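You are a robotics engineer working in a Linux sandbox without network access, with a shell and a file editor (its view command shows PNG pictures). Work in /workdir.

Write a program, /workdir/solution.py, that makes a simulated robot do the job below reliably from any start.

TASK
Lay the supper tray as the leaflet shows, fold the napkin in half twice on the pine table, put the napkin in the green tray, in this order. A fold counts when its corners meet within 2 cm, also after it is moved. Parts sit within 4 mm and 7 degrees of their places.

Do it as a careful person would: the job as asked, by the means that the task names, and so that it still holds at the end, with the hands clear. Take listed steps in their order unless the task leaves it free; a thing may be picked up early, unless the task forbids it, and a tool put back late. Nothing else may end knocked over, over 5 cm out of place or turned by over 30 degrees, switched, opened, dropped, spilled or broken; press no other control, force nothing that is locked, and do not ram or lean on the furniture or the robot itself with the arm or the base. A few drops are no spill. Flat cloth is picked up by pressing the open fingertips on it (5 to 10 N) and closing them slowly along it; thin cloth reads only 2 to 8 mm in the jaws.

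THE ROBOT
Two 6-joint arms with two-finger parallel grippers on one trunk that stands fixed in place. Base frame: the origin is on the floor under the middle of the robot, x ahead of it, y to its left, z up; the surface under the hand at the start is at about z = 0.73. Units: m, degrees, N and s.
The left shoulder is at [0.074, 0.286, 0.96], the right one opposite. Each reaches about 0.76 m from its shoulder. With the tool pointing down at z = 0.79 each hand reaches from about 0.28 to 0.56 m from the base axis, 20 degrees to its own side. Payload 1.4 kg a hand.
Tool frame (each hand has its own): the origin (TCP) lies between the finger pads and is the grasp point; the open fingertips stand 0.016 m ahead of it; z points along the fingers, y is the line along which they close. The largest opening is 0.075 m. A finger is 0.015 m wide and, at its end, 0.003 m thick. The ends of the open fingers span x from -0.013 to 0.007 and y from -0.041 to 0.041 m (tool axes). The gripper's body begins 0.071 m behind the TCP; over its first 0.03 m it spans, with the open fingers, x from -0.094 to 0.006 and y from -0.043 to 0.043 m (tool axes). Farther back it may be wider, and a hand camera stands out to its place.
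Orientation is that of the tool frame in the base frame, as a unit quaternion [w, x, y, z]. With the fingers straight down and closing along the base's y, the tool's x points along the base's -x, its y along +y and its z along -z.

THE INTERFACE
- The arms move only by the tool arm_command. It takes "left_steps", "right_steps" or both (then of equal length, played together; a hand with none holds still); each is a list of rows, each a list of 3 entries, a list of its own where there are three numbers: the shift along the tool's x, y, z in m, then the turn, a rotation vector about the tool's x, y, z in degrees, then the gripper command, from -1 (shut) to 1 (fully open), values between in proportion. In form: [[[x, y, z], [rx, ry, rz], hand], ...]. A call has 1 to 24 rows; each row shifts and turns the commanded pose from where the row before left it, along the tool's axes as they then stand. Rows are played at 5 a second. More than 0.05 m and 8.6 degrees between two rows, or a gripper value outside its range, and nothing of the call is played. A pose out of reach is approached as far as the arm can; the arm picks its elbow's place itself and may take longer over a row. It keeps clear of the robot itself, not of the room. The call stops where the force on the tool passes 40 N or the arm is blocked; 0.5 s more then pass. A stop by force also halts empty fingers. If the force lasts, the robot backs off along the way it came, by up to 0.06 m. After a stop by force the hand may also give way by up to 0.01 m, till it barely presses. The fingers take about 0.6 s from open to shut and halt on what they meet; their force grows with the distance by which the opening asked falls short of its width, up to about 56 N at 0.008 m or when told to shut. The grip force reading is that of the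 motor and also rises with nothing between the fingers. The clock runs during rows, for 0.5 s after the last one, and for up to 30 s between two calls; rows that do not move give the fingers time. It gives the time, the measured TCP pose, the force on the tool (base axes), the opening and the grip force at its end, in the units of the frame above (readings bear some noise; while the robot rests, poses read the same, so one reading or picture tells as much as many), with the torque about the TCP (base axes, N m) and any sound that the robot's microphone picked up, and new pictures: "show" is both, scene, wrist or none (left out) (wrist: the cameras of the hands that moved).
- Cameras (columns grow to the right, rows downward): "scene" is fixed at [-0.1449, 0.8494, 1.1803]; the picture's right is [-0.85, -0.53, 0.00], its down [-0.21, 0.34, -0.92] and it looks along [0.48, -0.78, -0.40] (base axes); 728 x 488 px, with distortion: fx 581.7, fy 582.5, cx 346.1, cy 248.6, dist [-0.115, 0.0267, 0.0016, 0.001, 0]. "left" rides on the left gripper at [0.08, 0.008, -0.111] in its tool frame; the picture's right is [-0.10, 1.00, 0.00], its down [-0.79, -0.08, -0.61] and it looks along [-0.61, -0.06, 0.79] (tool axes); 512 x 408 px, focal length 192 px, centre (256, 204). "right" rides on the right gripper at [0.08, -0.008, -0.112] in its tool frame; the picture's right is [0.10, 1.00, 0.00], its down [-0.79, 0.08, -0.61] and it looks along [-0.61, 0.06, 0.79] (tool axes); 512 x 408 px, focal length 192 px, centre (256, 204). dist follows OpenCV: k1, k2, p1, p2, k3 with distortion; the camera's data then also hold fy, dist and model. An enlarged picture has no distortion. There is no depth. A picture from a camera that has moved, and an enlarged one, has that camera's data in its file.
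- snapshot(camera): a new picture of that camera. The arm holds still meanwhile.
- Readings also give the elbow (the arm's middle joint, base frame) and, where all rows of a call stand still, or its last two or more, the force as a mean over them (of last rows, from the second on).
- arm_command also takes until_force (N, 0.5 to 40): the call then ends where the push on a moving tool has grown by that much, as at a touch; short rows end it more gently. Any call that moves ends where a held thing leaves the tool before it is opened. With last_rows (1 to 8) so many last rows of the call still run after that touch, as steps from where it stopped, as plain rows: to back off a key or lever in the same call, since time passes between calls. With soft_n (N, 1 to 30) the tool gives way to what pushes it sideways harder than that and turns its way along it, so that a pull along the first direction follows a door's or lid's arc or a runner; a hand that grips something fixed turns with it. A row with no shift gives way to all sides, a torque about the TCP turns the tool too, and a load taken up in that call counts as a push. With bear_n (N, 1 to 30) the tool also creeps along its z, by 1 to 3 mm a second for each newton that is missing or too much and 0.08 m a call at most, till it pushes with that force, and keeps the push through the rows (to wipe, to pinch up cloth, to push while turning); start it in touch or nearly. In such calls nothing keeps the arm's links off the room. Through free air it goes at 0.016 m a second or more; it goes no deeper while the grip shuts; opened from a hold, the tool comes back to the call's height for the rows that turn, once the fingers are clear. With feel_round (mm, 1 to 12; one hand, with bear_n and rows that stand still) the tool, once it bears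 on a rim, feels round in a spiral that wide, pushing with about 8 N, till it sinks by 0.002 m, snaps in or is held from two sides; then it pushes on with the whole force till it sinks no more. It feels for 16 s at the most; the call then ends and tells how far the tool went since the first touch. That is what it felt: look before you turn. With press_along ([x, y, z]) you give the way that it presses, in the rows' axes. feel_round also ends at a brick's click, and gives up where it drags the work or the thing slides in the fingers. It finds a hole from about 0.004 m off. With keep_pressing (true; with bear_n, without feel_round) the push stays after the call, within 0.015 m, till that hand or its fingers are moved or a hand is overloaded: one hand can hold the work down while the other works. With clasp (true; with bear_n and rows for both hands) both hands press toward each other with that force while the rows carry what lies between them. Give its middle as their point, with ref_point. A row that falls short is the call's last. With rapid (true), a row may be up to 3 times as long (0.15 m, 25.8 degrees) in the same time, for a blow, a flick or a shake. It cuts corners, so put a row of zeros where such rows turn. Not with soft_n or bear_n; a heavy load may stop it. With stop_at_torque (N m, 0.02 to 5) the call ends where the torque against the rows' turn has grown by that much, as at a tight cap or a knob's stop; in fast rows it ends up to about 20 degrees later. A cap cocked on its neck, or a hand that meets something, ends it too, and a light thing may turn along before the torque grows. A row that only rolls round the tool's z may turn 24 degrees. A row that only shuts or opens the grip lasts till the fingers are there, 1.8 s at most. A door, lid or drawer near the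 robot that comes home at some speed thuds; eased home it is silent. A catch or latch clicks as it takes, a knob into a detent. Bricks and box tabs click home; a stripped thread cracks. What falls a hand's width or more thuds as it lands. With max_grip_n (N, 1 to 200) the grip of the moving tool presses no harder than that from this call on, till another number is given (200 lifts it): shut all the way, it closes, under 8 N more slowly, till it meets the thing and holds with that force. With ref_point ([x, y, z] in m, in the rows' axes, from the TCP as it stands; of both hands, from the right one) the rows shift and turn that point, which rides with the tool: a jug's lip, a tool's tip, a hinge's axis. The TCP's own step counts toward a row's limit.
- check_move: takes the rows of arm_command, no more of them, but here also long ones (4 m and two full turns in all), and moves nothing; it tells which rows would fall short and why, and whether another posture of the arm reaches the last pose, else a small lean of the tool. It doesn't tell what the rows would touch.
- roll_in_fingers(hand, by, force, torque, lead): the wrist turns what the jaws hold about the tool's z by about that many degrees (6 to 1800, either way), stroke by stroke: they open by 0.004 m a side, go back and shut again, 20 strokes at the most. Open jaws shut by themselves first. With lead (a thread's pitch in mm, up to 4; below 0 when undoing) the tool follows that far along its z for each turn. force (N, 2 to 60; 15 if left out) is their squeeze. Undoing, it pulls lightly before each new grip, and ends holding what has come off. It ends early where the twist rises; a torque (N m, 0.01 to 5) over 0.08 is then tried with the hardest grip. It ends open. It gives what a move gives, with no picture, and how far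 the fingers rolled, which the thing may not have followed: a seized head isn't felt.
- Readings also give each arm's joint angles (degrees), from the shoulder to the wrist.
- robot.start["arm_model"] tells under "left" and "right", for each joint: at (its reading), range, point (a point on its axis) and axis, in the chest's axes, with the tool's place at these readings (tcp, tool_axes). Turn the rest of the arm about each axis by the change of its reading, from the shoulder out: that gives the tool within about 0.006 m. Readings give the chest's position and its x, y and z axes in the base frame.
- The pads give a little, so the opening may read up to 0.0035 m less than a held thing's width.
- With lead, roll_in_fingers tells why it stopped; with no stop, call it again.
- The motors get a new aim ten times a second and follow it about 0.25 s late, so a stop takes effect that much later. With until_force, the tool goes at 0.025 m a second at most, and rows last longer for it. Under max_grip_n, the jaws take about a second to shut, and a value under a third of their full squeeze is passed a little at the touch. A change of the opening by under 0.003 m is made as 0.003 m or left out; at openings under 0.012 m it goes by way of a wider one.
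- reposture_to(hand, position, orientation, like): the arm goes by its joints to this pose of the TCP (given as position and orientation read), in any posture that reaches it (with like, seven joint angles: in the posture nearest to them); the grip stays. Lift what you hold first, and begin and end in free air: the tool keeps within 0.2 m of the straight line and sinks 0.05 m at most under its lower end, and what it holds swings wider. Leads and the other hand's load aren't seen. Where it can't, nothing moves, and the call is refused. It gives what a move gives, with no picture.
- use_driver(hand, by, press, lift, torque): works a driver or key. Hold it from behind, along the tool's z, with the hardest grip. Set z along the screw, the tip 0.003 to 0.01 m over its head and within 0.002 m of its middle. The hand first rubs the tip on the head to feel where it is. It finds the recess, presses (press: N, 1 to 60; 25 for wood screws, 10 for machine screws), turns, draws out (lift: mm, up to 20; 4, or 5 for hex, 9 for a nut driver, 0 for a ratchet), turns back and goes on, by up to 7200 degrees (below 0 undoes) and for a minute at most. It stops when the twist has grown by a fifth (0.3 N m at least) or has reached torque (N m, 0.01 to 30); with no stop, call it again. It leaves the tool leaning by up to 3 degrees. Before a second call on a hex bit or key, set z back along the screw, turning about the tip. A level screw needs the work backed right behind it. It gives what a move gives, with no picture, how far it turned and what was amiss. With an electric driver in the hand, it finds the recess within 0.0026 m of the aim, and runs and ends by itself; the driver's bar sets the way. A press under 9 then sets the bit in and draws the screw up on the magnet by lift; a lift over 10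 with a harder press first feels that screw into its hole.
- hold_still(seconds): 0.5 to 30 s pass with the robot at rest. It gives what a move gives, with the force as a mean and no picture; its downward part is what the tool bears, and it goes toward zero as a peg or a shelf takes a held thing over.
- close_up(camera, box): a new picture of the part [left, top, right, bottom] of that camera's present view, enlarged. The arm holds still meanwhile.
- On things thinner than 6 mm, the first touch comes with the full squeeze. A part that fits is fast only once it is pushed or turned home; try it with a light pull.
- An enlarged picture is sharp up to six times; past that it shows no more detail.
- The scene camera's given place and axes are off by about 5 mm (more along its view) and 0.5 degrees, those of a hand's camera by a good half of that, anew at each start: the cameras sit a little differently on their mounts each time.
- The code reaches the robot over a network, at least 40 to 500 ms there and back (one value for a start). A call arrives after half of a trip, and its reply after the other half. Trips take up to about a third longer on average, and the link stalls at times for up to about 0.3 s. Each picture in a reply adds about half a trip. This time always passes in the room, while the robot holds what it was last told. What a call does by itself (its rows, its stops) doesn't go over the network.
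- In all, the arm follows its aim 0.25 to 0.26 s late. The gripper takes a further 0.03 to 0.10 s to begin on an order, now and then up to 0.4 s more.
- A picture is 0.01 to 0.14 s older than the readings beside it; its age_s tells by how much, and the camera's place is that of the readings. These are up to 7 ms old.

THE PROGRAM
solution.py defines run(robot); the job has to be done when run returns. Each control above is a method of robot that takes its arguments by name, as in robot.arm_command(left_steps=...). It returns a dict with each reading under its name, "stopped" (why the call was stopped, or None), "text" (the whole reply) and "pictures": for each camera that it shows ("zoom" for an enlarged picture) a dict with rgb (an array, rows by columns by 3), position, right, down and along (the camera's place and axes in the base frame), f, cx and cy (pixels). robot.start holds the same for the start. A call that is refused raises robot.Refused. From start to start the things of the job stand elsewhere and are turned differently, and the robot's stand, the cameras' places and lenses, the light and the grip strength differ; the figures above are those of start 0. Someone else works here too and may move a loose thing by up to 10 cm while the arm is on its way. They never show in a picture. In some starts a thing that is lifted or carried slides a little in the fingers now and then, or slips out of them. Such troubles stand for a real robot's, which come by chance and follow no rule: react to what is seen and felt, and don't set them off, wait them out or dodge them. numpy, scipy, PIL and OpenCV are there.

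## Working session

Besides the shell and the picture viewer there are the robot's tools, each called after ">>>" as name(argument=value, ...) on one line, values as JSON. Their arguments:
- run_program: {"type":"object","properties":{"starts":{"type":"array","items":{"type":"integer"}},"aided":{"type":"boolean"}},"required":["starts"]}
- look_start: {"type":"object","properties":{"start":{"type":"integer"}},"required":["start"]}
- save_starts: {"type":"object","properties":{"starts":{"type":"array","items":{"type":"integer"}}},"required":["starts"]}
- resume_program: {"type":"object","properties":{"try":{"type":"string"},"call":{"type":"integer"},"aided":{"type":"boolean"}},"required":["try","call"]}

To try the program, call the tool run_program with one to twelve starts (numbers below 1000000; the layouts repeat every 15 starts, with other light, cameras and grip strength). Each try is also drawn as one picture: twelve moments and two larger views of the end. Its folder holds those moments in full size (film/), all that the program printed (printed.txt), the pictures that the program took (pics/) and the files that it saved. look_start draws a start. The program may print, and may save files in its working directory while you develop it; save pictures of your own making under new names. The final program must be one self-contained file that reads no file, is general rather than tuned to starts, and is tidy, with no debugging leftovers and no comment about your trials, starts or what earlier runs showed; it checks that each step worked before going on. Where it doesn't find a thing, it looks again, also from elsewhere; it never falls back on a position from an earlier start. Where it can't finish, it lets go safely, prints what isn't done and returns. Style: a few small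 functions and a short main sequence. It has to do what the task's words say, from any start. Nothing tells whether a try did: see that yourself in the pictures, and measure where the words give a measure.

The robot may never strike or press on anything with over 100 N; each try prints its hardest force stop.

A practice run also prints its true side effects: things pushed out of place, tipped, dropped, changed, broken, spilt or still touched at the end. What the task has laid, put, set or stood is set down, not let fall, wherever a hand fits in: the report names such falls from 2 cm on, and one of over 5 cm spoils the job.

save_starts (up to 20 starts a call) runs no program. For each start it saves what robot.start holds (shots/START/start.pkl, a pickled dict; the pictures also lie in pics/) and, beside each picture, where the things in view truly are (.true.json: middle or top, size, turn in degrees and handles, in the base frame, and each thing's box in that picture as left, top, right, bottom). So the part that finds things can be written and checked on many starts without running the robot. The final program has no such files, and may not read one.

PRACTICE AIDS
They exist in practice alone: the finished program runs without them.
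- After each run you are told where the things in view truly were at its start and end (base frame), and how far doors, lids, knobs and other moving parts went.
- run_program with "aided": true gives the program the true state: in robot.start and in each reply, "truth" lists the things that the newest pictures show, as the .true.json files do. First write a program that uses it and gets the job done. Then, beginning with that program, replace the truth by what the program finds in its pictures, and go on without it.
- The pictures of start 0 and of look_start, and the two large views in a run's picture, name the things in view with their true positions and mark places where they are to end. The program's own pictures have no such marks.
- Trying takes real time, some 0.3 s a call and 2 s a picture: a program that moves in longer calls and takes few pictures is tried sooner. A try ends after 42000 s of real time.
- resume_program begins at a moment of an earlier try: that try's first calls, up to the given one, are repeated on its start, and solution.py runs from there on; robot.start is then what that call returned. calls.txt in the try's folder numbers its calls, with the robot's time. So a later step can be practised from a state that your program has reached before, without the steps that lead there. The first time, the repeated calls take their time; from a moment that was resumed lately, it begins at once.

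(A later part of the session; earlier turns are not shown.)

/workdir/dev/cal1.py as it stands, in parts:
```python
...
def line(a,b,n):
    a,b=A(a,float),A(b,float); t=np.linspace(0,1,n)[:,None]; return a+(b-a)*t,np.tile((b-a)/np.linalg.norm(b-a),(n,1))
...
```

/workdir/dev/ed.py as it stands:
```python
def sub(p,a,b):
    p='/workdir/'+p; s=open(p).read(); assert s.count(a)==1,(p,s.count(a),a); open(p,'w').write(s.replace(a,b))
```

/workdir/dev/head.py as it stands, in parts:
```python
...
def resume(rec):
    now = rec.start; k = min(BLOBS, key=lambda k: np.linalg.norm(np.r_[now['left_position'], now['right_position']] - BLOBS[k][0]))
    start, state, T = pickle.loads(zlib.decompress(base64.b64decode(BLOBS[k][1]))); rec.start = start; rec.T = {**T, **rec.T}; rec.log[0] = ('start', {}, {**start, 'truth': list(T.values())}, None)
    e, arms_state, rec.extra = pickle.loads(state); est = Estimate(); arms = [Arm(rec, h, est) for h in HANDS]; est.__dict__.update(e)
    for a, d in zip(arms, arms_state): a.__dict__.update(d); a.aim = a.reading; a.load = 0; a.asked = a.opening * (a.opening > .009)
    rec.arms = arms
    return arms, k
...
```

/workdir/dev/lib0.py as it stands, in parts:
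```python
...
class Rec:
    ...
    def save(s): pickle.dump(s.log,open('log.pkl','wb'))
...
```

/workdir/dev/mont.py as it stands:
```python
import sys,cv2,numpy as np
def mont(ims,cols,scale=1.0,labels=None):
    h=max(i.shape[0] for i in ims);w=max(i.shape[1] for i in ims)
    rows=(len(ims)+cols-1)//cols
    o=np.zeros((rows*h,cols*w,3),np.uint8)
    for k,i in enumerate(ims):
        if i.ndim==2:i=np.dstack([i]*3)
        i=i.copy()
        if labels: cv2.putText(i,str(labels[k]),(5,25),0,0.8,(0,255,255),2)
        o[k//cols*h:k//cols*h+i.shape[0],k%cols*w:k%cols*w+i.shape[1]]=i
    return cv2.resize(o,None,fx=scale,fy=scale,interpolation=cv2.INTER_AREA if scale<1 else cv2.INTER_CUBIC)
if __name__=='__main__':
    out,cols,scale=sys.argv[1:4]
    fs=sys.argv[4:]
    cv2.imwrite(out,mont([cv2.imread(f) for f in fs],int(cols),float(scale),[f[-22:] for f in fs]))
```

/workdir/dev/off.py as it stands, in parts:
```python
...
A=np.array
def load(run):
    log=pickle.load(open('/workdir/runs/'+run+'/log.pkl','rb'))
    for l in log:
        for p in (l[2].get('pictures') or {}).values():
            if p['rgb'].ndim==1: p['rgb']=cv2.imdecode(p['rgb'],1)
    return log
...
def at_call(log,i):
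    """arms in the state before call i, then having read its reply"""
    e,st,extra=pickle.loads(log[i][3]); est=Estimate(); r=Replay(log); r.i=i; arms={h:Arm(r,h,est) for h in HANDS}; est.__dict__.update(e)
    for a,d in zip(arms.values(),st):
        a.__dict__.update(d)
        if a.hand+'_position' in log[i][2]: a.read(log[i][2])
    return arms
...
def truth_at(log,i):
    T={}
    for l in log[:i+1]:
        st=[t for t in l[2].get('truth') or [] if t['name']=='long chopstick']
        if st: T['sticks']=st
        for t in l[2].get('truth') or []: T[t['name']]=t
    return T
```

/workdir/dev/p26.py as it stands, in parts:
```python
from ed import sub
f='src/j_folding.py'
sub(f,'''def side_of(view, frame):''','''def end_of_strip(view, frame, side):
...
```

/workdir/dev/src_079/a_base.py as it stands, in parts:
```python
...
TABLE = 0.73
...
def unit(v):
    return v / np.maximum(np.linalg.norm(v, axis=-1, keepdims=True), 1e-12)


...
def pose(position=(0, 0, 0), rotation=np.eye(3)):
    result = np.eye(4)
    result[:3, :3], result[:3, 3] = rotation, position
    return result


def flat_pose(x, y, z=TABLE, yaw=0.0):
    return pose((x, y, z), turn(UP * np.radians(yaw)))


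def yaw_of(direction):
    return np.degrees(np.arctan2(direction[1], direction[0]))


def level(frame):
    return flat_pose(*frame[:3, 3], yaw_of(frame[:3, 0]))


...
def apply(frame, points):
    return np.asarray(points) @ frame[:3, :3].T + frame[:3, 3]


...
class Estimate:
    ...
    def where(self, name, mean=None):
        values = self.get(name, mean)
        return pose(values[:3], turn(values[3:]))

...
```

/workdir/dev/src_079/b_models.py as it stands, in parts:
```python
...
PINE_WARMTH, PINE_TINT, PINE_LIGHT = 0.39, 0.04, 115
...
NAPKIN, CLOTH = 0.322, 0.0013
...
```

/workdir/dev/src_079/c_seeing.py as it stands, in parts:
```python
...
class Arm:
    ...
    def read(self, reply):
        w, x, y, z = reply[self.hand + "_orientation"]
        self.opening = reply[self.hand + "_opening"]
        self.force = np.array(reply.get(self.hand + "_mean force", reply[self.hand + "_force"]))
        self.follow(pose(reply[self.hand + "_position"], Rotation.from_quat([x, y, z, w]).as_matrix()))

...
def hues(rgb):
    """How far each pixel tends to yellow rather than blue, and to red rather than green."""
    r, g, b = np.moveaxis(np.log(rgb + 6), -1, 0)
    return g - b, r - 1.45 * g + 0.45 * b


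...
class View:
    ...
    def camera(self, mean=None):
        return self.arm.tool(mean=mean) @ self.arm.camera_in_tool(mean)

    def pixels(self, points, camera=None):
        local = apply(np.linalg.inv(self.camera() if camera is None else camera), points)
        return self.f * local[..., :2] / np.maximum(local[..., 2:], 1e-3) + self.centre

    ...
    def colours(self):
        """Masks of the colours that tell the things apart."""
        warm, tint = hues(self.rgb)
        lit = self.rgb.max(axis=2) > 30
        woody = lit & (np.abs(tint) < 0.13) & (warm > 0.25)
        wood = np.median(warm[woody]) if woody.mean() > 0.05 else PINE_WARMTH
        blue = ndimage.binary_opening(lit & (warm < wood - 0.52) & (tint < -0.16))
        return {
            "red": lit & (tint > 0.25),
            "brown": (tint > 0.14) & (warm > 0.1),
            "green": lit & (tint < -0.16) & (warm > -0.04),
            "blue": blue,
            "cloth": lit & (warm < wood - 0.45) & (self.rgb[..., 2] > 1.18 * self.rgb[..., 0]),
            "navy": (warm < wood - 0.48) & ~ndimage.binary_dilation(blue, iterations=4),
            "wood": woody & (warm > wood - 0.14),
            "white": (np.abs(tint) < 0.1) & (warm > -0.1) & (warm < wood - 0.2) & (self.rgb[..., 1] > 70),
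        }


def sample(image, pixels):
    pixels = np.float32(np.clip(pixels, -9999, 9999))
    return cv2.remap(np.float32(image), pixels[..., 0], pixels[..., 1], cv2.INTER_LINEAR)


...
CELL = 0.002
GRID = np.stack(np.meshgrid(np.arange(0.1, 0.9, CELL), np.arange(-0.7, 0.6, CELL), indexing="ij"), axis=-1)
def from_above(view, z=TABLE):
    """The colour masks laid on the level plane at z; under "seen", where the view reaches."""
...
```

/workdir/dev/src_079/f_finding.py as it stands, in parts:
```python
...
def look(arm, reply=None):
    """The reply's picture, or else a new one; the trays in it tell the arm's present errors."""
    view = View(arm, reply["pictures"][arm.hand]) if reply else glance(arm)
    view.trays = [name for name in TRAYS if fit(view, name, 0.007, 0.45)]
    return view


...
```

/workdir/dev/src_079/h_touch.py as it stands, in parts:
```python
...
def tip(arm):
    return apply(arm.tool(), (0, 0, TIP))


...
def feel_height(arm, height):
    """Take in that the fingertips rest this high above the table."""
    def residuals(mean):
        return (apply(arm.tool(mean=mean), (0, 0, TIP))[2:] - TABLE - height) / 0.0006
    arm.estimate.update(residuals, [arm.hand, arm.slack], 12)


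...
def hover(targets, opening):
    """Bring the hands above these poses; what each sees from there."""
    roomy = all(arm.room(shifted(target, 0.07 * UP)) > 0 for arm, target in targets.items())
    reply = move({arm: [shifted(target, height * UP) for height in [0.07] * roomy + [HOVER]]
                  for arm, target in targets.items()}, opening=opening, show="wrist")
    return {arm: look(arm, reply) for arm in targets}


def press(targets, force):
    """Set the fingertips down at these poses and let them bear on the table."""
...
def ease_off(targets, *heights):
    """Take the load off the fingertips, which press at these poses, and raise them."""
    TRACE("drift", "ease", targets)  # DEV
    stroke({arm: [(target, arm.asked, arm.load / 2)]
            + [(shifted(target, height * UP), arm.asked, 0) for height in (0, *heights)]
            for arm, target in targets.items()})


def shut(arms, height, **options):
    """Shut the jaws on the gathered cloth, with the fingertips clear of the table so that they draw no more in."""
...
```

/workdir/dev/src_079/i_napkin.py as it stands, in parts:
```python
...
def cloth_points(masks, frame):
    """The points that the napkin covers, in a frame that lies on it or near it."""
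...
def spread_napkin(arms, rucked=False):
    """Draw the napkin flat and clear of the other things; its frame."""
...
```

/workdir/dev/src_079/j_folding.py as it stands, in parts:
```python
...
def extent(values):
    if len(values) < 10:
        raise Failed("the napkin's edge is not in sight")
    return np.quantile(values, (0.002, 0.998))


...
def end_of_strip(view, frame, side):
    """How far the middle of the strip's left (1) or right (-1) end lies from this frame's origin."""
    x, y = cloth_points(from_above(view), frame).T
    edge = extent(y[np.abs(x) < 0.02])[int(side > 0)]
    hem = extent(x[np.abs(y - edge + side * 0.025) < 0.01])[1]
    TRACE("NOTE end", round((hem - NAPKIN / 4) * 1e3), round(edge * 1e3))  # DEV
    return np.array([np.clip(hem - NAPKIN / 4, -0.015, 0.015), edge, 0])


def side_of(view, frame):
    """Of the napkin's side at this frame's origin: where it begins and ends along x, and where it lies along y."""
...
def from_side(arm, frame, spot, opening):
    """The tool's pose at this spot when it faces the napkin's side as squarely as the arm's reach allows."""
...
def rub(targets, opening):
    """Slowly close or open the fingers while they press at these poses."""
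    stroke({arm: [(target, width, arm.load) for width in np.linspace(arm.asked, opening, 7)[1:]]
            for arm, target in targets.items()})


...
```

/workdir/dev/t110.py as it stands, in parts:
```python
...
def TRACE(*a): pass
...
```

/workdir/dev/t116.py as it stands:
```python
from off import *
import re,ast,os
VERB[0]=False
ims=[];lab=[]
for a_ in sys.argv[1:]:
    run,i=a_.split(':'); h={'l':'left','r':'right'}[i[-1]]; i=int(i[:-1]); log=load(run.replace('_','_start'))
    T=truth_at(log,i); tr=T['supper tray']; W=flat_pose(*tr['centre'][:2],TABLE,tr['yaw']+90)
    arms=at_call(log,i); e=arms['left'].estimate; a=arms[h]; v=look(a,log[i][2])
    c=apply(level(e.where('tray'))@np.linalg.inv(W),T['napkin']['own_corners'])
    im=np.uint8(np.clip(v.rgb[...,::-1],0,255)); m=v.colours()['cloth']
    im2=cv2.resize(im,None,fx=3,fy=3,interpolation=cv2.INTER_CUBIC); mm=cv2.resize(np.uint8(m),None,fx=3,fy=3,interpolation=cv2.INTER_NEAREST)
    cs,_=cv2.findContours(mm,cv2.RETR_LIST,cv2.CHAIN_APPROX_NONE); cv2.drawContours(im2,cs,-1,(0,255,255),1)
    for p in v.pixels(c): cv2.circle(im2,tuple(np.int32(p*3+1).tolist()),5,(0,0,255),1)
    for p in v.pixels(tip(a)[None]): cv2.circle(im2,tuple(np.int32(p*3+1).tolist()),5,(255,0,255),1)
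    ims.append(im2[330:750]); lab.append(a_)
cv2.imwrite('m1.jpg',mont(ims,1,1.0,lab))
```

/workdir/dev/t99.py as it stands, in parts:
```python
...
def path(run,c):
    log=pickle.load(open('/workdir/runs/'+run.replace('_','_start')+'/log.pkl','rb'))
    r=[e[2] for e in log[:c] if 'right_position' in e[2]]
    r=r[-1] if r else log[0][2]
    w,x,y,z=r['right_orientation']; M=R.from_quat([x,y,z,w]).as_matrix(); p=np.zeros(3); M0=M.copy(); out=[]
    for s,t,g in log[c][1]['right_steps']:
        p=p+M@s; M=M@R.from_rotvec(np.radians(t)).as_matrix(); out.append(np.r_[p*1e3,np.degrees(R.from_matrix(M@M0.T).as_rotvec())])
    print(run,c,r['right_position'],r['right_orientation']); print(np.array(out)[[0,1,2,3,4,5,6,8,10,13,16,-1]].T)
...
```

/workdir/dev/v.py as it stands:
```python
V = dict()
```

View /workdir/dev/m1.jpg

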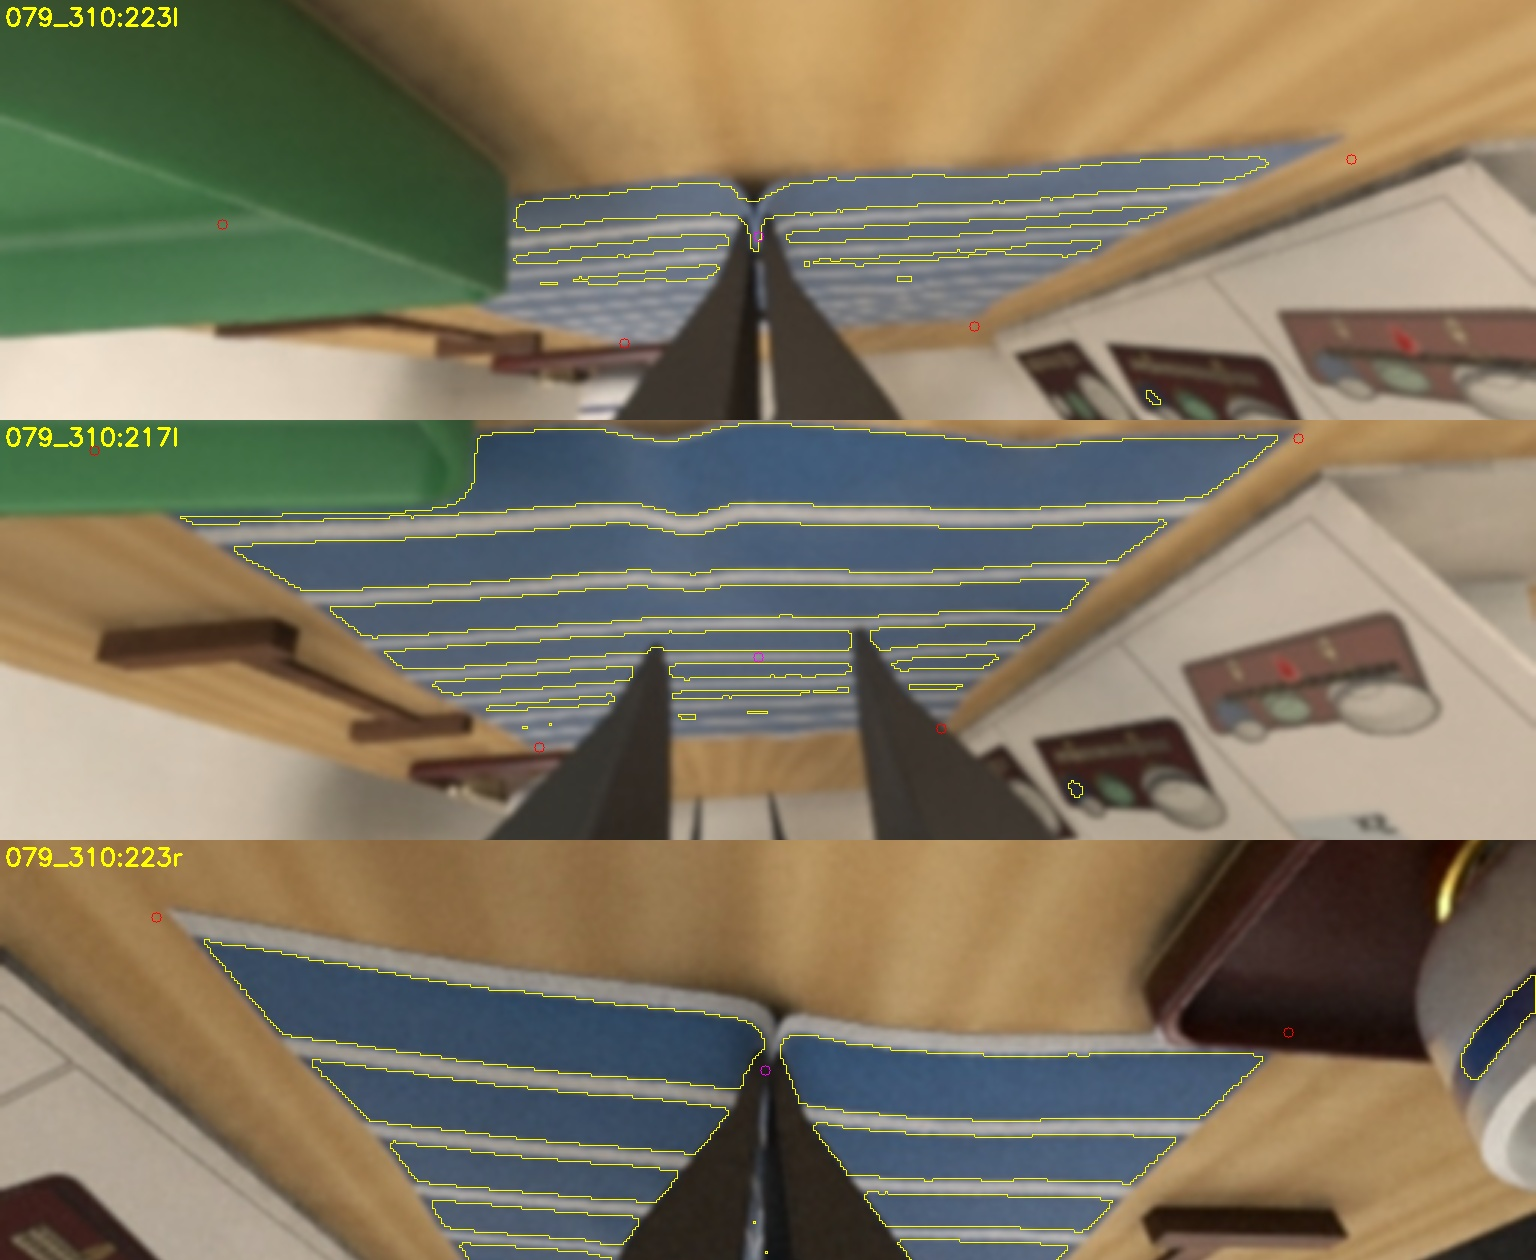

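```bash
cd /workdir/dev; cat > t117.py <<'E'
"""side_of variants against truth, hover and pinch pictures"""
from off import *
import re,ast,os
VERB[0]=False
def variants(v,fr):
    masks=from_above(v); warm,tint=hues(v.rgb); lit=v.rgb.max(axis=2)>30
    woody = lit & (np.abs(tint) < 0.13) & (warm > 0.25); wood=np.median(warm[woody]) if woody.mean()>.05 else PINE_WARMTH
    px=v.pixels(np.dstack([GRID,np.full(GRID.shape[:2],TABLE)]))
    pts=cloth_points(masks,fr); base=np.zeros(GRID.shape[:2],bool); ij=np.round((pts@fr[:2,:2].T+fr[:2,3]-GRID[0,0])/CELL).astype(int); base[ij[:,0],ij[:,1]]=1
    out=[]
    for thr in (None,.40,.34,.28):
        g=base
        if thr:
            pale=masks['seen']&(sample(lit&(warm<wood-thr)&(tint>-.2)|v.colours()['cloth'],px)>.5)
            g=ndimage.binary_dilation(base,iterations=7,mask=pale)
        x,y=((GRID[g]-fr[:2,3])@fr[:2,:2]).T; o=y*v.arm.side
        out.append(extent(x[(o<-.02)&(o>-.06)]))
    return A(out)
R_=[]
for g in sys.argv[1:]:
  for d in sorted(glob.glob('/workdir/runs/%s_start*'%g)):
    t=open(d+'/out.txt').read(); s=int(d.split('start')[-1]); log=None
    for m in re.finditer(r'napkin pinched (\[\[.*\]\])',t):
      i1=int(re.findall(r'^#(\d+)',t[:m.start()],re.M)[-1]); i0=int(re.findall(r"^#(\d+) t=\S+ {'show': 'wrist'}",t[:m.start()],re.M)[-2])
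      log=log or load(os.path.basename(d)); line=[]
      for kind,i in enumerate((i0,i1)):
        T=truth_at(log,i); c=A(T['napkin']['own_corners']); tr=T['supper tray']; W=flat_pose(*tr['centre'][:2],TABLE,tr['yaw']+90)
        arms=at_call(log,i); e=arms['left'].estimate
        c=apply(level(e.where('tray'))@np.linalg.inv(W),c)
        u=unit(c[0]+c[1]-c[2]-c[3]); R=flat_pose(0,0,0,yaw_of(u))[:3,:3]
        for k,(h,(f,n)) in enumerate((('left',(1,2)),('right',(0,3)))):
            a=arms[h]; v=look(a,log[i][2]); fr=pose(tip(a)+a.side*.016*R[:,1],R)
            L=apply(np.linalg.inv(fr),c); cen=(L[[1,0]][:,0],L[[2,3]][:,0]); w=.04/.322
            tf=L[f,0]*(1-w)+L[1-f,0]*w; tn=L[n,0]*(1-w)+L[5-n,0]*w
            E=(variants(v,fr)-[tn,tf])*1e3; R_.append((kind,k,s,(v.camera()[2,3]-TABLE)*1e3,*E[:,0],*E[:,1]))
            line.append(' '.join('%3d'%x for x in E[:,1]))
      print(s,'L%-2d'%(s%15),' | '.join(line),flush=True)
R_=A(R_); np.save('r117.npy',R_)
for kind in (0,1):
  for k in (0,1):
    r=R_[(R_[:,0]==kind)&(R_[:,1]==k)][:,4:]
    print(kind,k,'far mean',r[:,4:].mean(0).round(1),'sd',r[:,4:].std(0).round(1),*(['near',r[:,:4].mean(0).round(1),r[:,:4].std(0).round(1),'mid',((r[:,4:]+r[:,:4])/2).mean(0).round(1),((r[:,4:]+r[:,:4])/2).std(0).round(1)] if kind==0 else []))
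E
time python3 t117.py 079 076 058
```

```text
291 L6    2   2   3   3 |  -1  -1  -1  -1 |   0   1   2   3 |   0   0   0   1
291 L6    0   0   1   2 |  -3  -3  -2  -1 |  -2   0   0   2 |   0   0   0   0
291 L6    0   1   2   2 |  -3  -3  -2  -1 |  -2   0   0   1 |   0   0   0   0
291 L6    0   0   0   1 |  -2  -2  -1  -1 |  -3   0   2   4 |   1   1   1   1
291 L6    0   0   0   1 |  -2   0   0   0 |  -3  -1   0   0 |  -3  -2  -1  -1
292 L7   -3  -3  -3  -3 |   0   0   0   0 |  -1  -1  -1  -1 |  -1  -1   0   0
294 L9    0   0   0   0 |  -1  -1  -1  -1 |  -3  -3  -2  -2 |  -2  -2  -2   0
295 L10  -4  -4  -4  -2 |   0   0   0   0 |  -5  -4  -4  -3 |  -3  -3  -3  -3
296 L11  -2  -2  -2  -2 |  -1  -1  -1   0 |  -3  -3  -2  -1 |  -2  -2  -2   0
299 L14   1   1   1   1 |  -3  -1  -1  -1 |   0   0   1   1 |  -1  -1  -1  -1
304 L4   -3  -3  -3  -2 |   5   5   5   5 |  -1  -1  -1  -1 |   2   2   2   2
309 L9    0   0   0   0 |  -1  -1  -1  -1 |   0   0   0   0 |  -3  -2  -2  -2
310 L10  -8  -7  -6  -5 |  -5  -5  -5  -3 | -21 -17 -15 -14 |  -7  -7  -5  -5
310 L10 -10  -9  -8  -8 |  -4  -4  -4  -2 | -14 -13 -12 -12 |  -5  -5  -5  -5
310 L10  -7  -7  -6  -5 |  -3  -3  -3  -3 | -17 -14 -12 -11 |  -6  -6  -6  -6
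319 L4   -1   0   0   0 |  -1  -1  -1  -1 |   0   0   0   0 |  -1  -1  -1  -1
334 L4    1   1   1   1 |   3   4   4   4 |   0   0   1   1 |   2   2   2   2
260 L5   -5  -5  -5  -3 |  -7  -5  -5  -5 |  -6  -6  -4  -4 |  -7  -7  -7  -5
261 L6    1   2   2   2 |  -2  -3  -2  -2 |   0   0   0   2 |   0   0   0   1
264 L9   -4  -4  -4  -3 |  -1  -1  -1  -1 |  -2  -2  -2  -2 |  -2  -2  -2  -2
265 L10  -4  -4  -4  -3 |  -2  -2  -1   0 |  -9  -8  -7  -5 |  -3  -3  -2  -1
272 L2   -5  -5  -4  -4 |  -1  -1  -1  -1 |  -4  -4  -3  -3 |  -3  -3  -3  -3
275 L5  -10 -10 -10  -8 |  -1  -1  -1   0 |  -8  -8  -8  -8 |  -4  -4  -4  -2
276 L6    1   1   1   2 |  -1  -1   0   0 |  -2  -1  -1   0 |  -1   0   0   0
276 L6   -8  -8  -8  -7 |  -2  -2  -2  -1 |  -2  -2  -1  -1 |  -2  -1  -1   0
279 L9   -2  -1   0   0 |  -1  -1  -1  -1 |  -2  -2  -2  -2 |  -3  -3  -2  -1
280 L10  -4  -4  -4  -4 |  -3  -3  -3  -3 |  -9  -7  -6  -5 |  -5  -4  -4  -3
287 L2   -6  -5  -5  -4 |  -2  -2  -2  -2 |  -4  -4  -4  -3 |  -1  -1  -1  -1
230 L5   -8  -8  -8  -8 |  -4  -3  -3  -2 | -10 -10  -8  -8 |  -7  -7  -7  -5
231 L6   -2  -1   0   0 |  -3  -2  -1  -1 |  -9  -6  -5  -4 |   0   0   0   0
234 L9   -1  -1   0   0 |  -3  -3  -3  -3 |  -4  -4  -4  -4 |  -2  -2  -2  -2
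235 L10  -2  -2  -2  -1 |  -3  -3  -3  -1 |  -8  -7  -6  -5 |  -4  -4  -4  -2
237 L12   0   0   0   0 |  -1  -1  -1  -1 |  -1  -1  -1  -1 |   0   0   0   0
242 L2   -4  -4  -3  -2 |   0   0   0   0 |  -3  -3  -3  -2 |  -2  -2  -2  -2
244 L4    2   2   2   2 |   0   0   0   0 |   2   2   2   2 |   0   0   0   0
244 L4    2   2   2   2 |   1   1   1   1 |   2   2   2   4 |  -1   0   0   0
245 L5   -5  -5  -5  -4 |  -4  -4  -4  -3 |  -8  -6  -6  -6 |  -4  -4  -4  -4
246 L6    2   2   2   3 |  -2  -2  -2  -2 |  -3  -2   0   0 |   0   0   0   0
246 L6    1   1   1   2 |  -2  -2  -1  -1 |  -1   0   0   1 |  -1  -1   0   0
246 L6   -1   0   0   0 |  -1  -1  -1   0 |   0   1   3   4 |   1   1   1   1
246 L6    0   0   0   0 |  -1   0   0   0 |   2   2   3   3 |   0   0   0   0
250 L10  -6  -5  -5  -4 |  -2  -2  -2  -2 | -14 -11  -9  -8 |  -6  -6  -5  -4
257 L2   -5  -4  -4  -4 |  -1  -1  -1  -1 |  -5  -5  -4  -3 |  -2  -2  -2  -2
0 0 far mean [-2.8 -2.5 -2.2 -1.5] sd [3.6 3.6 3.5 3.4] near [-4.1 -4.5 -4.9 -5.3] [3.8 3.7 3.6 3.5] mid [-3.4 -3.5 -3.5 -3.4] [2.6 2.6 2.6 2.5]
0 1 far mean [-2.1 -1.8 -1.6 -1.3] sd [2.1 2.  2.  1.8] near [-2.2 -2.4 -2.7 -3.2] [1.9 1.9 1.7 1.7] mid [-2.1 -2.1 -2.2 -2.2] [1.4 1.3 1.3 1.2]
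1 0 far mean [-4.6 -3.7 -3.  -2.3] sd [5.2 4.6 4.4 4.5]
1 1 far mean [-2.3 -2.2 -2.  -1.4] sd [2.5 2.5 2.4 2.2]
real	0m36.687s
user	0m58.344s
sys	0m1.502s
```

```bash
cd /workdir/dev; python3 t116.py 079_291:253l 079_291:273l 079_291:346l
```

```text
(no output)
```

View /workdir/dev/m1.jpg

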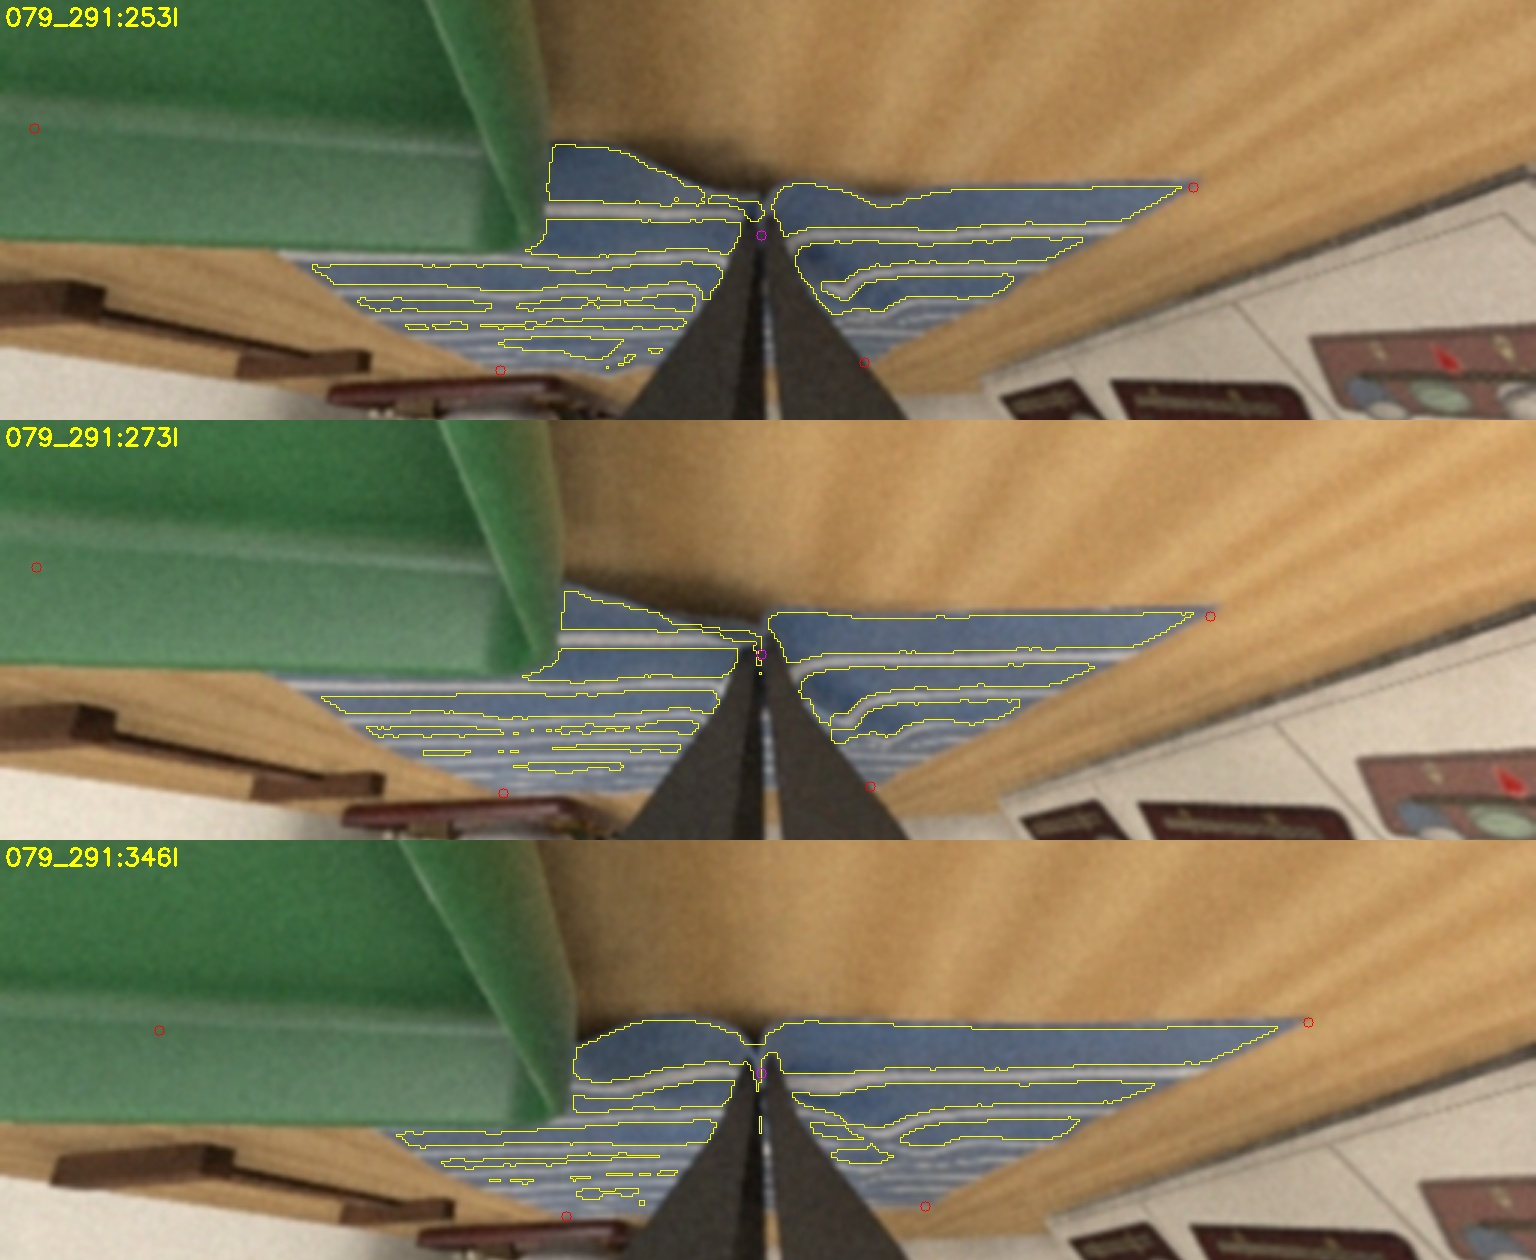

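```bash
cd /workdir/dev; python3 t115.py 058 042 038 036 2>&1 | grep "L6 \|L10" | cut -c1-150; for r in 079_start291 076_start276 076_start261; do grep -B22 "napkin gathered" ../runs/$r/out.txt | grep "reaching left\|drift press\|side left\|^#.* l6" | cut -c1-150; echo; done
```

```text
231 L6  222 l h 70 true -126  148 y  5 meas 141 edge 142 deep 141 err  -7 | r h128 true -136  142 y  0 meas 139 edge 143 deep 132 err  -2
235 L10 239 l h 60 true -142  144 y -7 meas 136 edge 137 deep 133 err  -8 | r h118 true -138  142 y  5 meas 137 edge 138 deep 132 err  -5
246 L6  216 l h 68 true -121  126 y  5 meas 125 edge 123 deep 128 err   0 | r h130 true -137  141 y -2 meas 138 edge 141 deep 132 err  -2
246 L6  265 l h 81 true -144  126 y  3 meas 126 edge 125 deep 126 err   0 | r h130 true -138  141 y  4 meas 138 edge 141 deep 134 err  -2
246 L6  286 l h 67 true -115  123 y 15 meas 128 edge 125 deep 132 err   4 | r h132 true -141  142 y -1 meas 139 edge 142 deep 133 err  -3
246 L6  306 l h 82 true -142  121 y 12 meas 126 edge 125 deep 127 err   4 | r h129 true -137  141 y  5 meas 138 edge 141 deep 133 err  -2
250 L10 231 l h 50 true -128  156 y -7 meas 142 edge 144 deep 141 err -13 | r h112 true -138  142 y  5 meas 135 edge 138 deep 130 err  -7
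216 L6  220 l h 62 true -143  143 y-15 meas 135 edge 136 deep 130 err  -8 | r h102 true -114  123 y 19 meas 123 edge 125 deep 120 err   0
216 L6  240 l h 90 true -141  143 y -7 meas 138 edge 141 deep 135 err  -4 | r h 86 true -110  131 y 24 meas 131 edge 133 deep 128 err   0
216 L6  274 l h 74 true -140  143 y -4 meas 136 edge 138 deep 135 err  -6 | r h101 true -127  137 y 15 meas 138 edge 140 deep 131 err   0
220 L10 230 l h 67 true -125  158 y -5 meas 146 edge 147 deep 144 err -12 | r h 78 true -136  138 y  8 meas 129 edge 131 deep 125 err  -9
220 L10 256 l h 71 true -140  144 y -6 meas 135 edge 137 deep 133 err  -8 | r h 91 true -132  139 y  7 meas 131 edge 131 deep 127 err  -7
220 L10 276 l h 66 true -128  145 y  0 meas 134 edge 136 deep 135 err -10 | r h123 true -138  140 y  1 meas 136 edge 138 deep 131 err  -3
201 L6  365 l h 75 true -143  141 y-11 meas 136 edge 137 deep 133 err  -4 | r h111 true -115  136 y 10 meas 138 edge 139 deep 134 err   1
205 L10 303 l h 67 true -126  142 y -1 meas 131 edge 131 deep 131 err -11 | r h103 true -139  139 y  0 meas 133 edge 134 deep 128 err  -6
205 L10 351 l h 62 true -139  145 y -3 meas 132 edge 133 deep 128 err -13 | r h 88 true -133  141 y 12 meas 133 edge 134 deep 128 err  -7
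186 L6  228 l h 90 true -140  143 y -2 meas 136 edge 138 deep 133 err  -6 | r h107 true -139  138 y  9 meas 137 edge 138 deep 132 err   0
190 L10 254 l h 71 true -126  157 y  0 meas 148 edge 150 deep 147 err  -8 | r h 88 true -136  140 y  3 meas 132 edge 134 deep 128 err  -7
   reaching left 0 -4.09
   reaching left 0 -4.09
   reaching left 6 0.9
   side left -162 161
   reaching left 0 -4.09
   reaching left 0 -4.09
   reaching left 6 0.9
#249 t=284.6   l6 [0.566 0.11  0.745] F[-1.9, 1.0, 12.7] o=48.6 g=0 r6 [ 0.518 -0.178  0.749] F[-0.6, 0.4, 8.8] o=49.0 g=0
   drift press [0.5 2.1 5.4][0.4 0.1 0.4] [-0.8  1.7 -0.2][ 0.1  0.3 -0.1]
#250 t=287.7   l6 [0.565 0.109 0.745] F[-0.3, 0.9, 10.1] o=16.3 g=2 r6 [ 0.518 -0.178  0.749] F[0.5, 0.7, 9.9] o=16.6 g=1
   reaching left 0 -4.09
   reaching left 0 -4.09
   reaching left 6 0.9
   side left -160 159
   reaching left 0 -4.09
   reaching left 0 -4.09
   reaching left 6 0.9
#269 t=329.4   l6 [0.561 0.103 0.744] F[-3.9, 0.1, 10.5] o=48.9 g=0 r6 [ 0.511 -0.184  0.749] F[-2.0, 1.0, 8.4] o=48.9 g=0
   drift press [0.1 3.4 2.8][0.7 0.4 0.4] [ 0.4  0.6 -0.1][0.2 0.1 0. ]
#270 t=332.8   l6 [0.561 0.102 0.745] F[-1.3, 0.1, 10.2] o=16.8 g=1 r6 [ 0.509 -0.184  0.749] F[0.0, 0.3, 8.3] o=16.0 g=1
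   reaching left 0 -4.09
   reaching left 0 -4.09
   reaching left 6 0.9
   side left -156 156
   reaching left 0 -4.09
   reaching left 0 -4.09
   reaching left 6 0.9
#289 t=378.8   l6 [0.562 0.104 0.745] F[0.7, 0.2, 12.1] o=49.0 g=0 r6 [ 0.508 -0.183  0.749] F[0.5, -0.6, 9.0] o=48.8 g=0
   drift press [-0.5  3.4  2.5][1.  0.3 0.2] [-0.5  1.7 -0.1][0.  0.3 0.1]
#290 t=381.0   l6 [0.563 0.102 0.745] F[-2.0, 0.5, 10.2] o=16.4 g=1 r6 [ 0.507 -0.184  0.749] F[-0.3, -0.1, 8.7] o=16.9 g=2
   reaching left 0 -4.09
   reaching left 0 -4.09
   reaching left 6 0.9
   side left -159 158
   reaching left 0 -4.09
   reaching left 0 -4.09
   reaching left 6 0.9
#308 t=426.4   l6 [0.559 0.105 0.745] F[-5.5, 0.3, 11.8] o=48.8 g=0 r6 [ 0.508 -0.184  0.749] F[1.4, -0.5, 7.6] o=49.0 g=0
   drift press [-3.3  1.   1.7][0.6 0.4 0. ] [-0.2 -0.   0.1][ 0.2  0.1 -0.1]
#309 t=430.4   l6 [0.561 0.104 0.744] F[-2.6, 1.1, 12.2] o=15.9 g=2 r6 [ 0.507 -0.185  0.749] F[-2.5, -1.0, 8.9] o=16.4 g=2
   reaching left 0 -4.09
   reaching left 6 0.87
   side left -160 155
   reaching left 0 -4.09
   reaching left 6 0.9
#342 t=516.9   l6 [0.553 0.111 0.746] F[1.5, 1.3, 12.2] o=49.0 g=0 r6 [ 0.516 -0.178  0.749] F[-0.1, -0.2, 7.7] o=48.6 g=0
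   drift press [-1.1 -0.1  2.6][ 0.6  0.2 -0.1] [ 0.3 -0.2  0.3][ 0.3 -0.1 -0. ]
#343 t=519.8   l6 [0.554 0.112 0.745] F[-0.1, 0.5, 12.1] o=16.6 g=2 r6 [ 0.515 -0.179  0.749] F[0.0, -0.5, 7.8] o=16.6 g=1

   reaching left 0 -4.09
   reaching left 6 0.9
   side left -157 155
   reaching left 0 -4.09
   reaching left 5 0.75
#219 t=292.9   l6 [0.553 0.108 0.746] F[3.2, 0.5, 12.4] o=49.0 g=0 r6 [ 0.504 -0.179  0.749] F[0.7, -0.3, 6.8] o=48.8 g=0
   drift press [1.3 2.1 5.5][ 0.4 -0.   0.6] [-0.3  0.7 -0.3][0.1 0.1 0. ]
#220 t=295.6   l6 [0.551 0.11  0.746] F[-1.2, -0.2, 10.9] o=17.2 g=2 r6 [ 0.504 -0.18   0.749] F[-1.1, -0.4, 7.4] o=16.8 g=1
   reaching left 6 0.44
   side left -161 150
   reaching left 5 0.79
#253 t=380.8   l6 [0.541 0.104 0.747] F[2.3, 0.9, 11.7] o=48.8 g=0 r6 [ 0.508 -0.184  0.749] F[-1.3, -0.9, 7.9] o=48.8 g=0
   drift press [-1.6  0.   3.8][0.1 0.3 0.2] [ 0.9  0.6 -0.4][0.3 0.  0.1]
#254 t=383.6   l6 [0.541 0.105 0.746] F[-1.3, 0.1, 11.6] o=17.2 g=1 r6 [ 0.507 -0.185  0.749] F[0.6, 0.3, 9.3] o=17.2 g=1

   reaching left 0 -4.09
   reaching left 5 0.92
   side left -158 161
   reaching left 0 -4.09
   reaching left 5 0.84
#219 t=246.4   l6 [0.552 0.109 0.746] F[0.0, 0.4, 12.8] o=48.8 g=0 r6 [ 0.51  -0.183  0.749] F[-2.5, -1.4, 8.7] o=48.5 g=0
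   drift press [-0.5  2.1  3.9][0.5 0.  0.1] [-0.1 -2.3 -1.2][ 0.   0.1 -0.1]
#220 t=254.5   l6 [0.554 0.109 0.746] F[-0.2, 0.1, 11.0] o=17.6 g=0 r6 [ 0.509 -0.182  0.749] F[0.5, 0.2, 10.4] o=17.3 g=0
```

```bash
cd /workdir/dev; cat e34.py; cat x.sh; cat build.py; cat ed.py; grep -n "^#24[0-9]" ../runs/079_start291/out.txt | cut -c1-170
```

```text
def corners_now(r):
    return A(r.T['napkin']['own_corners'])[:, 0] * 1e3
def pinch_test(r, arms, frame, line, wide, off):
    force, inset = 9, 0.016
    sides = {arm: frame @ pose((line, arm.side * NAPKIN / 2, 0)) for arm in arms}
    targets = {arm: from_side(arm, frame, apply(sides[arm], (0, -arm.side * inset, CLOTH)), wide) for arm in arms}
    widths = {}; seen = {}
    for arm, view in hover(targets, wide).items():
        near, far, edge = side_of(view, sides[arm]); widths[arm] = far - near
        x = far - (NAPKIN / 2 - line) + 0.003 if line > 0.01 else near + (NAPKIN / 2 + line) if line < -0.01 else (near + far) / 2 + 0.0015
        seen[arm] = x
        targets[arm] = from_side(arm, frame, apply(sides[arm], (x + off, edge - arm.side * inset, CLOTH)), wide)
    c0 = corners_now(r)
    press(targets, force)
    drift = {arm: (difference(targets[arm], arm.tool())[:3] + np.cross(difference(targets[arm], arm.tool())[3:], TIP * targets[arm][:3, 2])) @ frame[:3, 0] for arm in arms}
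    for arm in arms: feel_height(arm, CLOTH)
    rub(targets, wide - 0.031)
    c1 = corners_now(r)
    ease_off(targets, 0.005, 0.011)
    reply = shut(arms, 0.009, show='wrist')
    c3 = corners_now(r)
    for arm, (f, n) in zip(arms, ((1, 2), (0, 3))):
        near, far, _ = side_of(look(arm, reply), pose(tip(arm) + arm.side * inset * frame[:3, 1], frame[:3, :3]))
        print('PINCH w %d off %d drift %.1f' % (round(wide * 1e3), round(off * 1e3), drift[arm] * 1e3), arm.hand[0], 'line', round(line * 1e3), 'o %.1f far %.0f near %.0f w %.0f' % (arm.opening * 1e3, (far - (NAPKIN / 2 - line)) * 1e3, (-near - (NAPKIN / 2 + line)) * 1e3, widths[arm] * 1e3), '| far %d %d near %d %d' % (c1[f] - c0[f], c3[f] - c1[f], c1[n] - c0[n], c3[n] - c1[n]))
    smooth(targets)
def main(r):
    estimate = Estimate(); arms = [Arm(r, hand, estimate) for hand in HANDS]; r.arms = arms
    survey(arms)
    expect_napkin(arms, sum(estimate.get(name)[:3] for name in TRAYS) / 2 + 0.12 * AHEAD)
    frame = spread_napkin(arms)
    k = ORDER[min(ORDER, key=lambda p: np.linalg.norm(np.subtract(p, r.T['green tray']['centre'][:2] + r.T['supper tray']['centre'][:2])))]
    offs = [-7, 7, -5, 5, -9, 9]
    for i, line in enumerate((0, -0.0604, 0.0604)):
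        try:
            pinch_test(r, arms, frame, line, (0.053, 0.058)[k % 2], offs[(k // 2 + 2 * i + i % 2) % 6] / 1e3)
        except Failed as e:
            print('PINCH failed', e); leave_cloth(arms)
ORDER={(0.486, 0.309, 0.333, -0.285): 0, (0.294, 0.297, 0.283, -0.285): 1, (0.363, 0.327, 0.283, -0.285): 2, (0.482, 0.301, 0.383, -0.285): 3, (0.354, 0.319, 0.283, -0.285): 4, (0.452, 0.296, 0.383, -0.285): 5, (0.296, 0.334, 0.283, -0.285): 6, (0.413, 0.203, 0.283, -0.385): 7, (0.353, 0.321, 0.283, -0.285): 8, (0.373, 0.207, 0.333, -0.385): 9, (0.368, 0.228, 0.333, -0.335): 10, (0.413, 0.197, 0.383, -0.385): 11}
#!/bin/bash
# x.sh exp.py 'V-dict' states...
echo "V = $2" > /workdir/dev/v.py; e=$1; shift; shift; python3 /workdir/dev/build.py $e+v.py "$@"
"""build.py final | build.py a.py+b.py+.. [RUN:CALL ...] -> solution.py ; RUN:CALL embeds the state after that call (resume(r) restores it)"""
import sys,glob,pickle,zlib,base64,numpy as np
src=''.join(open(f).read() for f in sorted(glob.glob('/workdir/src/*.py')))
a=sys.argv[1:]
if a==['final']: out=''.join(l for l in src.splitlines(True) if not l.rstrip().endswith('# DEV')).rstrip()+'\n'
else:
    out=src+open('/workdir/dev/head.py').read(); B={}
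    for x in a[1:]:
        run,call=x.split(':'); log=pickle.load(open('/workdir/runs/%s/log.pkl'%run.replace('_','_start'),'rb')); call=int(call)
        s={k:v for k,v in log[0][2].items() if k not in('truth','text')}
        s['pictures']={c:{**p,'rgb':np.zeros_like(p['rgb'])} for c,p in s['pictures'].items()}
        T={}
        for e in log[:call+1]:
            for t in e[2].get('truth') or []: T[t['name']]=t
        r=[e[2] for e in log[:call+1] if 'left_position' in e[2]][-1]
        B[int(run.split('_')[1])]=(list(r['left_position'])+list(r['right_position']),base64.b64encode(zlib.compress(pickle.dumps((s,log[call+1][3],T)))).decode())
    out+='\nBLOBS=%r\n'%B
    if a: out+=''.join(open('/workdir/dev/'+f).read() for f in a[0].split('+'))
compile(out,'solution.py','exec'); open('/workdir/solution.py','w').write(out); print(len(out.splitlines()),'lines')
def sub(p,a,b):
    p='/workdir/'+p; s=open(p).read(); assert s.count(a)==1,(p,s.count(a),a); open(p,'w').write(s.replace(a,b))
486:#240 snapshot {'camera': 'right'}
489:#241 close_up {'camera': 'right', 'box': [255, 124, 351, 212]}
491:#242 close_up {'camera': 'right', 'box': [205, 98, 272, 166]}
493:#243 close_up {'camera': 'right', 'box': [130, 61, 219, 147]}
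495:#244 close_up {'camera': 'right', 'box': [184, 0, 368, 137]}
498:#245 close_up {'camera': 'right', 'box': [180, 0, 361, 144]}
512:#246 t=275.7 {'show': 'wrist'}  l11 [0.319 0.118 1.022] F[0.3, -0.2, -0.7] o=74.6 g=0 r11 [ 0.313 -0.182  1.031] F[-0.7, -0.1, -0.3] o=75.0 g=0
525:#247 t=280.7 {'show': 'wrist'}  l15 [0.568 0.108 0.795] F[-0.1, 0.2, 0.7] o=48.6 g=0 r15 [ 0.519 -0.184  0.798] F[0.8, 0.3, 0.3] o=50.1 g=0
534:#248 t=282.2 {'max_grip_n': 200}  l2 [0.564 0.109 0.761] F[-2.3, -0.2, 0.5] o=48.6 g=0 r2 [ 0.519 -0.179  0.773] F[0.5, -0.5, 0.1] o=50.1 g=0
536:#249 t=284.6   l6 [0.566 0.11  0.745] F[-1.9, 1.0, 12.7] o=48.6 g=0 r6 [ 0.518 -0.178  0.749] F[-0.6, 0.4, 8.8] o=49.0 g=0
```

```bash
cd /workdir/dev
python3 - <<'E'
from ed import sub
sub('src/c_seeing.py','''            "navy": (warm''','''            "pale": lit & (warm < wood - 0.28) & (tint > -0.2),
            "navy": (warm''')
sub('src/j_folding.py','''    x, y = cloth_points(from_above(view), frame).T
    outward = y * view.arm.side
''','''    masks = from_above(view)
    masks["cloth"] = ndimage.binary_dilation(masks["cloth"], iterations=7, mask=masks["pale"])    # seen flat, it pales
    x, y = cloth_points(masks, frame).T
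    outward = y * view.arm.side
''')
E
cat > e40.py <<'E'
def corners_now(r):
    return A(r.T['napkin']['own_corners'])[:, 0] * 1e3
def main(r):
    arms, k = resume(r)
    frame = spread_napkin(arms)
    wide, narrow, force, inset, off = V['wide'], V['narrow'], V['force'], V['inset'], V['off']
    sides = {arm: frame @ pose((0, arm.side * NAPKIN / 2, 0)) for arm in arms}
    targets = {arm: from_side(arm, frame, apply(sides[arm], (0, -arm.side * inset, CLOTH)), wide) for arm in arms}
    for arm, view in hover(targets, wide).items():
        near, far, edge = side_of(view, sides[arm])
        targets[arm] = from_side(arm, frame, apply(sides[arm], ((near + far) / 2 + off * (arm.side > 0), edge - arm.side * inset, CLOTH)), wide)
    c0 = corners_now(r)
    press(targets, force)
    for arm in arms: feel_height(arm, CLOTH)
    print('TORQUE', r.last['left_wrist_torque'], r.last['left_force'])
    TRACE('tips', arms[0])
    rub(targets, narrow)
    TRACE('tips', arms[0])
    c1 = corners_now(r)
    ease_off(targets, 0.005, 0.011)
    TRACE('tips', arms[0])
    c2 = corners_now(r)
    reply = shut(arms, 0.009, show='wrist')
    c3 = corners_now(r)
    for arm, (f, n) in zip(arms, ((1, 2), (0, 3))):
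        near, far, _ = side_of(look(arm, reply), pose(tip(arm) + arm.side * inset * frame[:3, 1], frame[:3, :3]))
        print('PINCH', V, arm.hand[0], 'o %.1f far %.0f' % (arm.opening * 1e3, far * 1e3), '| far %d %d %d near %d %d %d' % (c1[f] - c0[f], c2[f] - c1[f], c3[f] - c2[f], c1[n] - c0[n], c2[n] - c1[n], c3[n] - c2[n]))
    TRACE('tips', arms[0])
E
./x.sh e40.py "dict(wide=.049,narrow=.018,force=9,inset=.016,off=-.004)" 079_291:246
```

```text
1993 lines
```

>>> resume_program(try="079_start291", call=246, aided=true)

```text
start 291: the program ran to its end; ended at 299 s after 12 calls; force stops 0; side effects: su napkin is still touched; picture: runs/080_start291/film.png
truly, at the start (base frame, m): rice bowl middle [0.517, -0.218, 0.757], turned -164.0 degrees; relish dish middle [0.717, -0.376, 0.743], turned 162.0 degrees; tea cup middle [0.495, -0.363, 0.759], turned 15.0 degrees; long chopstick middle [0.286, -0.032, 0.747], turned 96.0 degrees; long chopstick middle [0.324, -0.028, 0.747], turned 96.0 degrees; napkin middle [0.481, -0.026, 0.74], its own corners [[0.608, -0.142, 0.731], [0.602, 0.091, 0.731], [0.378, 0.108, 0.731], [0.386, -0.133, 0.731]], 55% lying open; pine table top [0.598, -0.06, 0.73], turned 90.0 degrees; basket top [0.439, 0.25, 0.735], turned -102.0 degrees; supper tray middle [0.333, -0.335, 0.742], turned -90.0 degrees; chopstick stand middle [0.305, -0.03, 0.736], turned -84.0 degrees; green tray middle [0.439, 0.25, 0.745], turned -102.0 degrees
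truly, at the end (base frame, m): rice bowl middle [0.356, -0.257, 0.762], turned -162.0 degrees; relish dish middle [0.364, -0.355, 0.748], turned -153.0 degrees; tea cup middle [0.363, -0.43, 0.764], turned 15.0 degrees; long chopstick middle [0.27, -0.335, 0.753], turned 90.0 degrees; long chopstick middle [0.281, -0.336, 0.753], turned 90.0 degrees; napkin middle [0.537, -0.044, 0.732], its own corners [[0.657, -0.229, 0.731], [0.701, 0.09, 0.731], [0.424, 0.134, 0.731], [0.385, -0.185, 0.731]], 91% lying open; pine table top [0.598, -0.06, 0.73], turned 90.0 degrees; basket top [0.439, 0.25, 0.735], turned -102.0 degrees; green tray middle [0.439, 0.25, 0.745], turned -102.0 degrees; supper tray middle [0.333, -0.335, 0.742], turned -90.0 degrees; chopstick stand middle [0.305, -0.03, 0.736], turned -84.0 degrees; supper tray leaflet middle [0.876, -0.114, 0.863], turned -89.0 degrees
```

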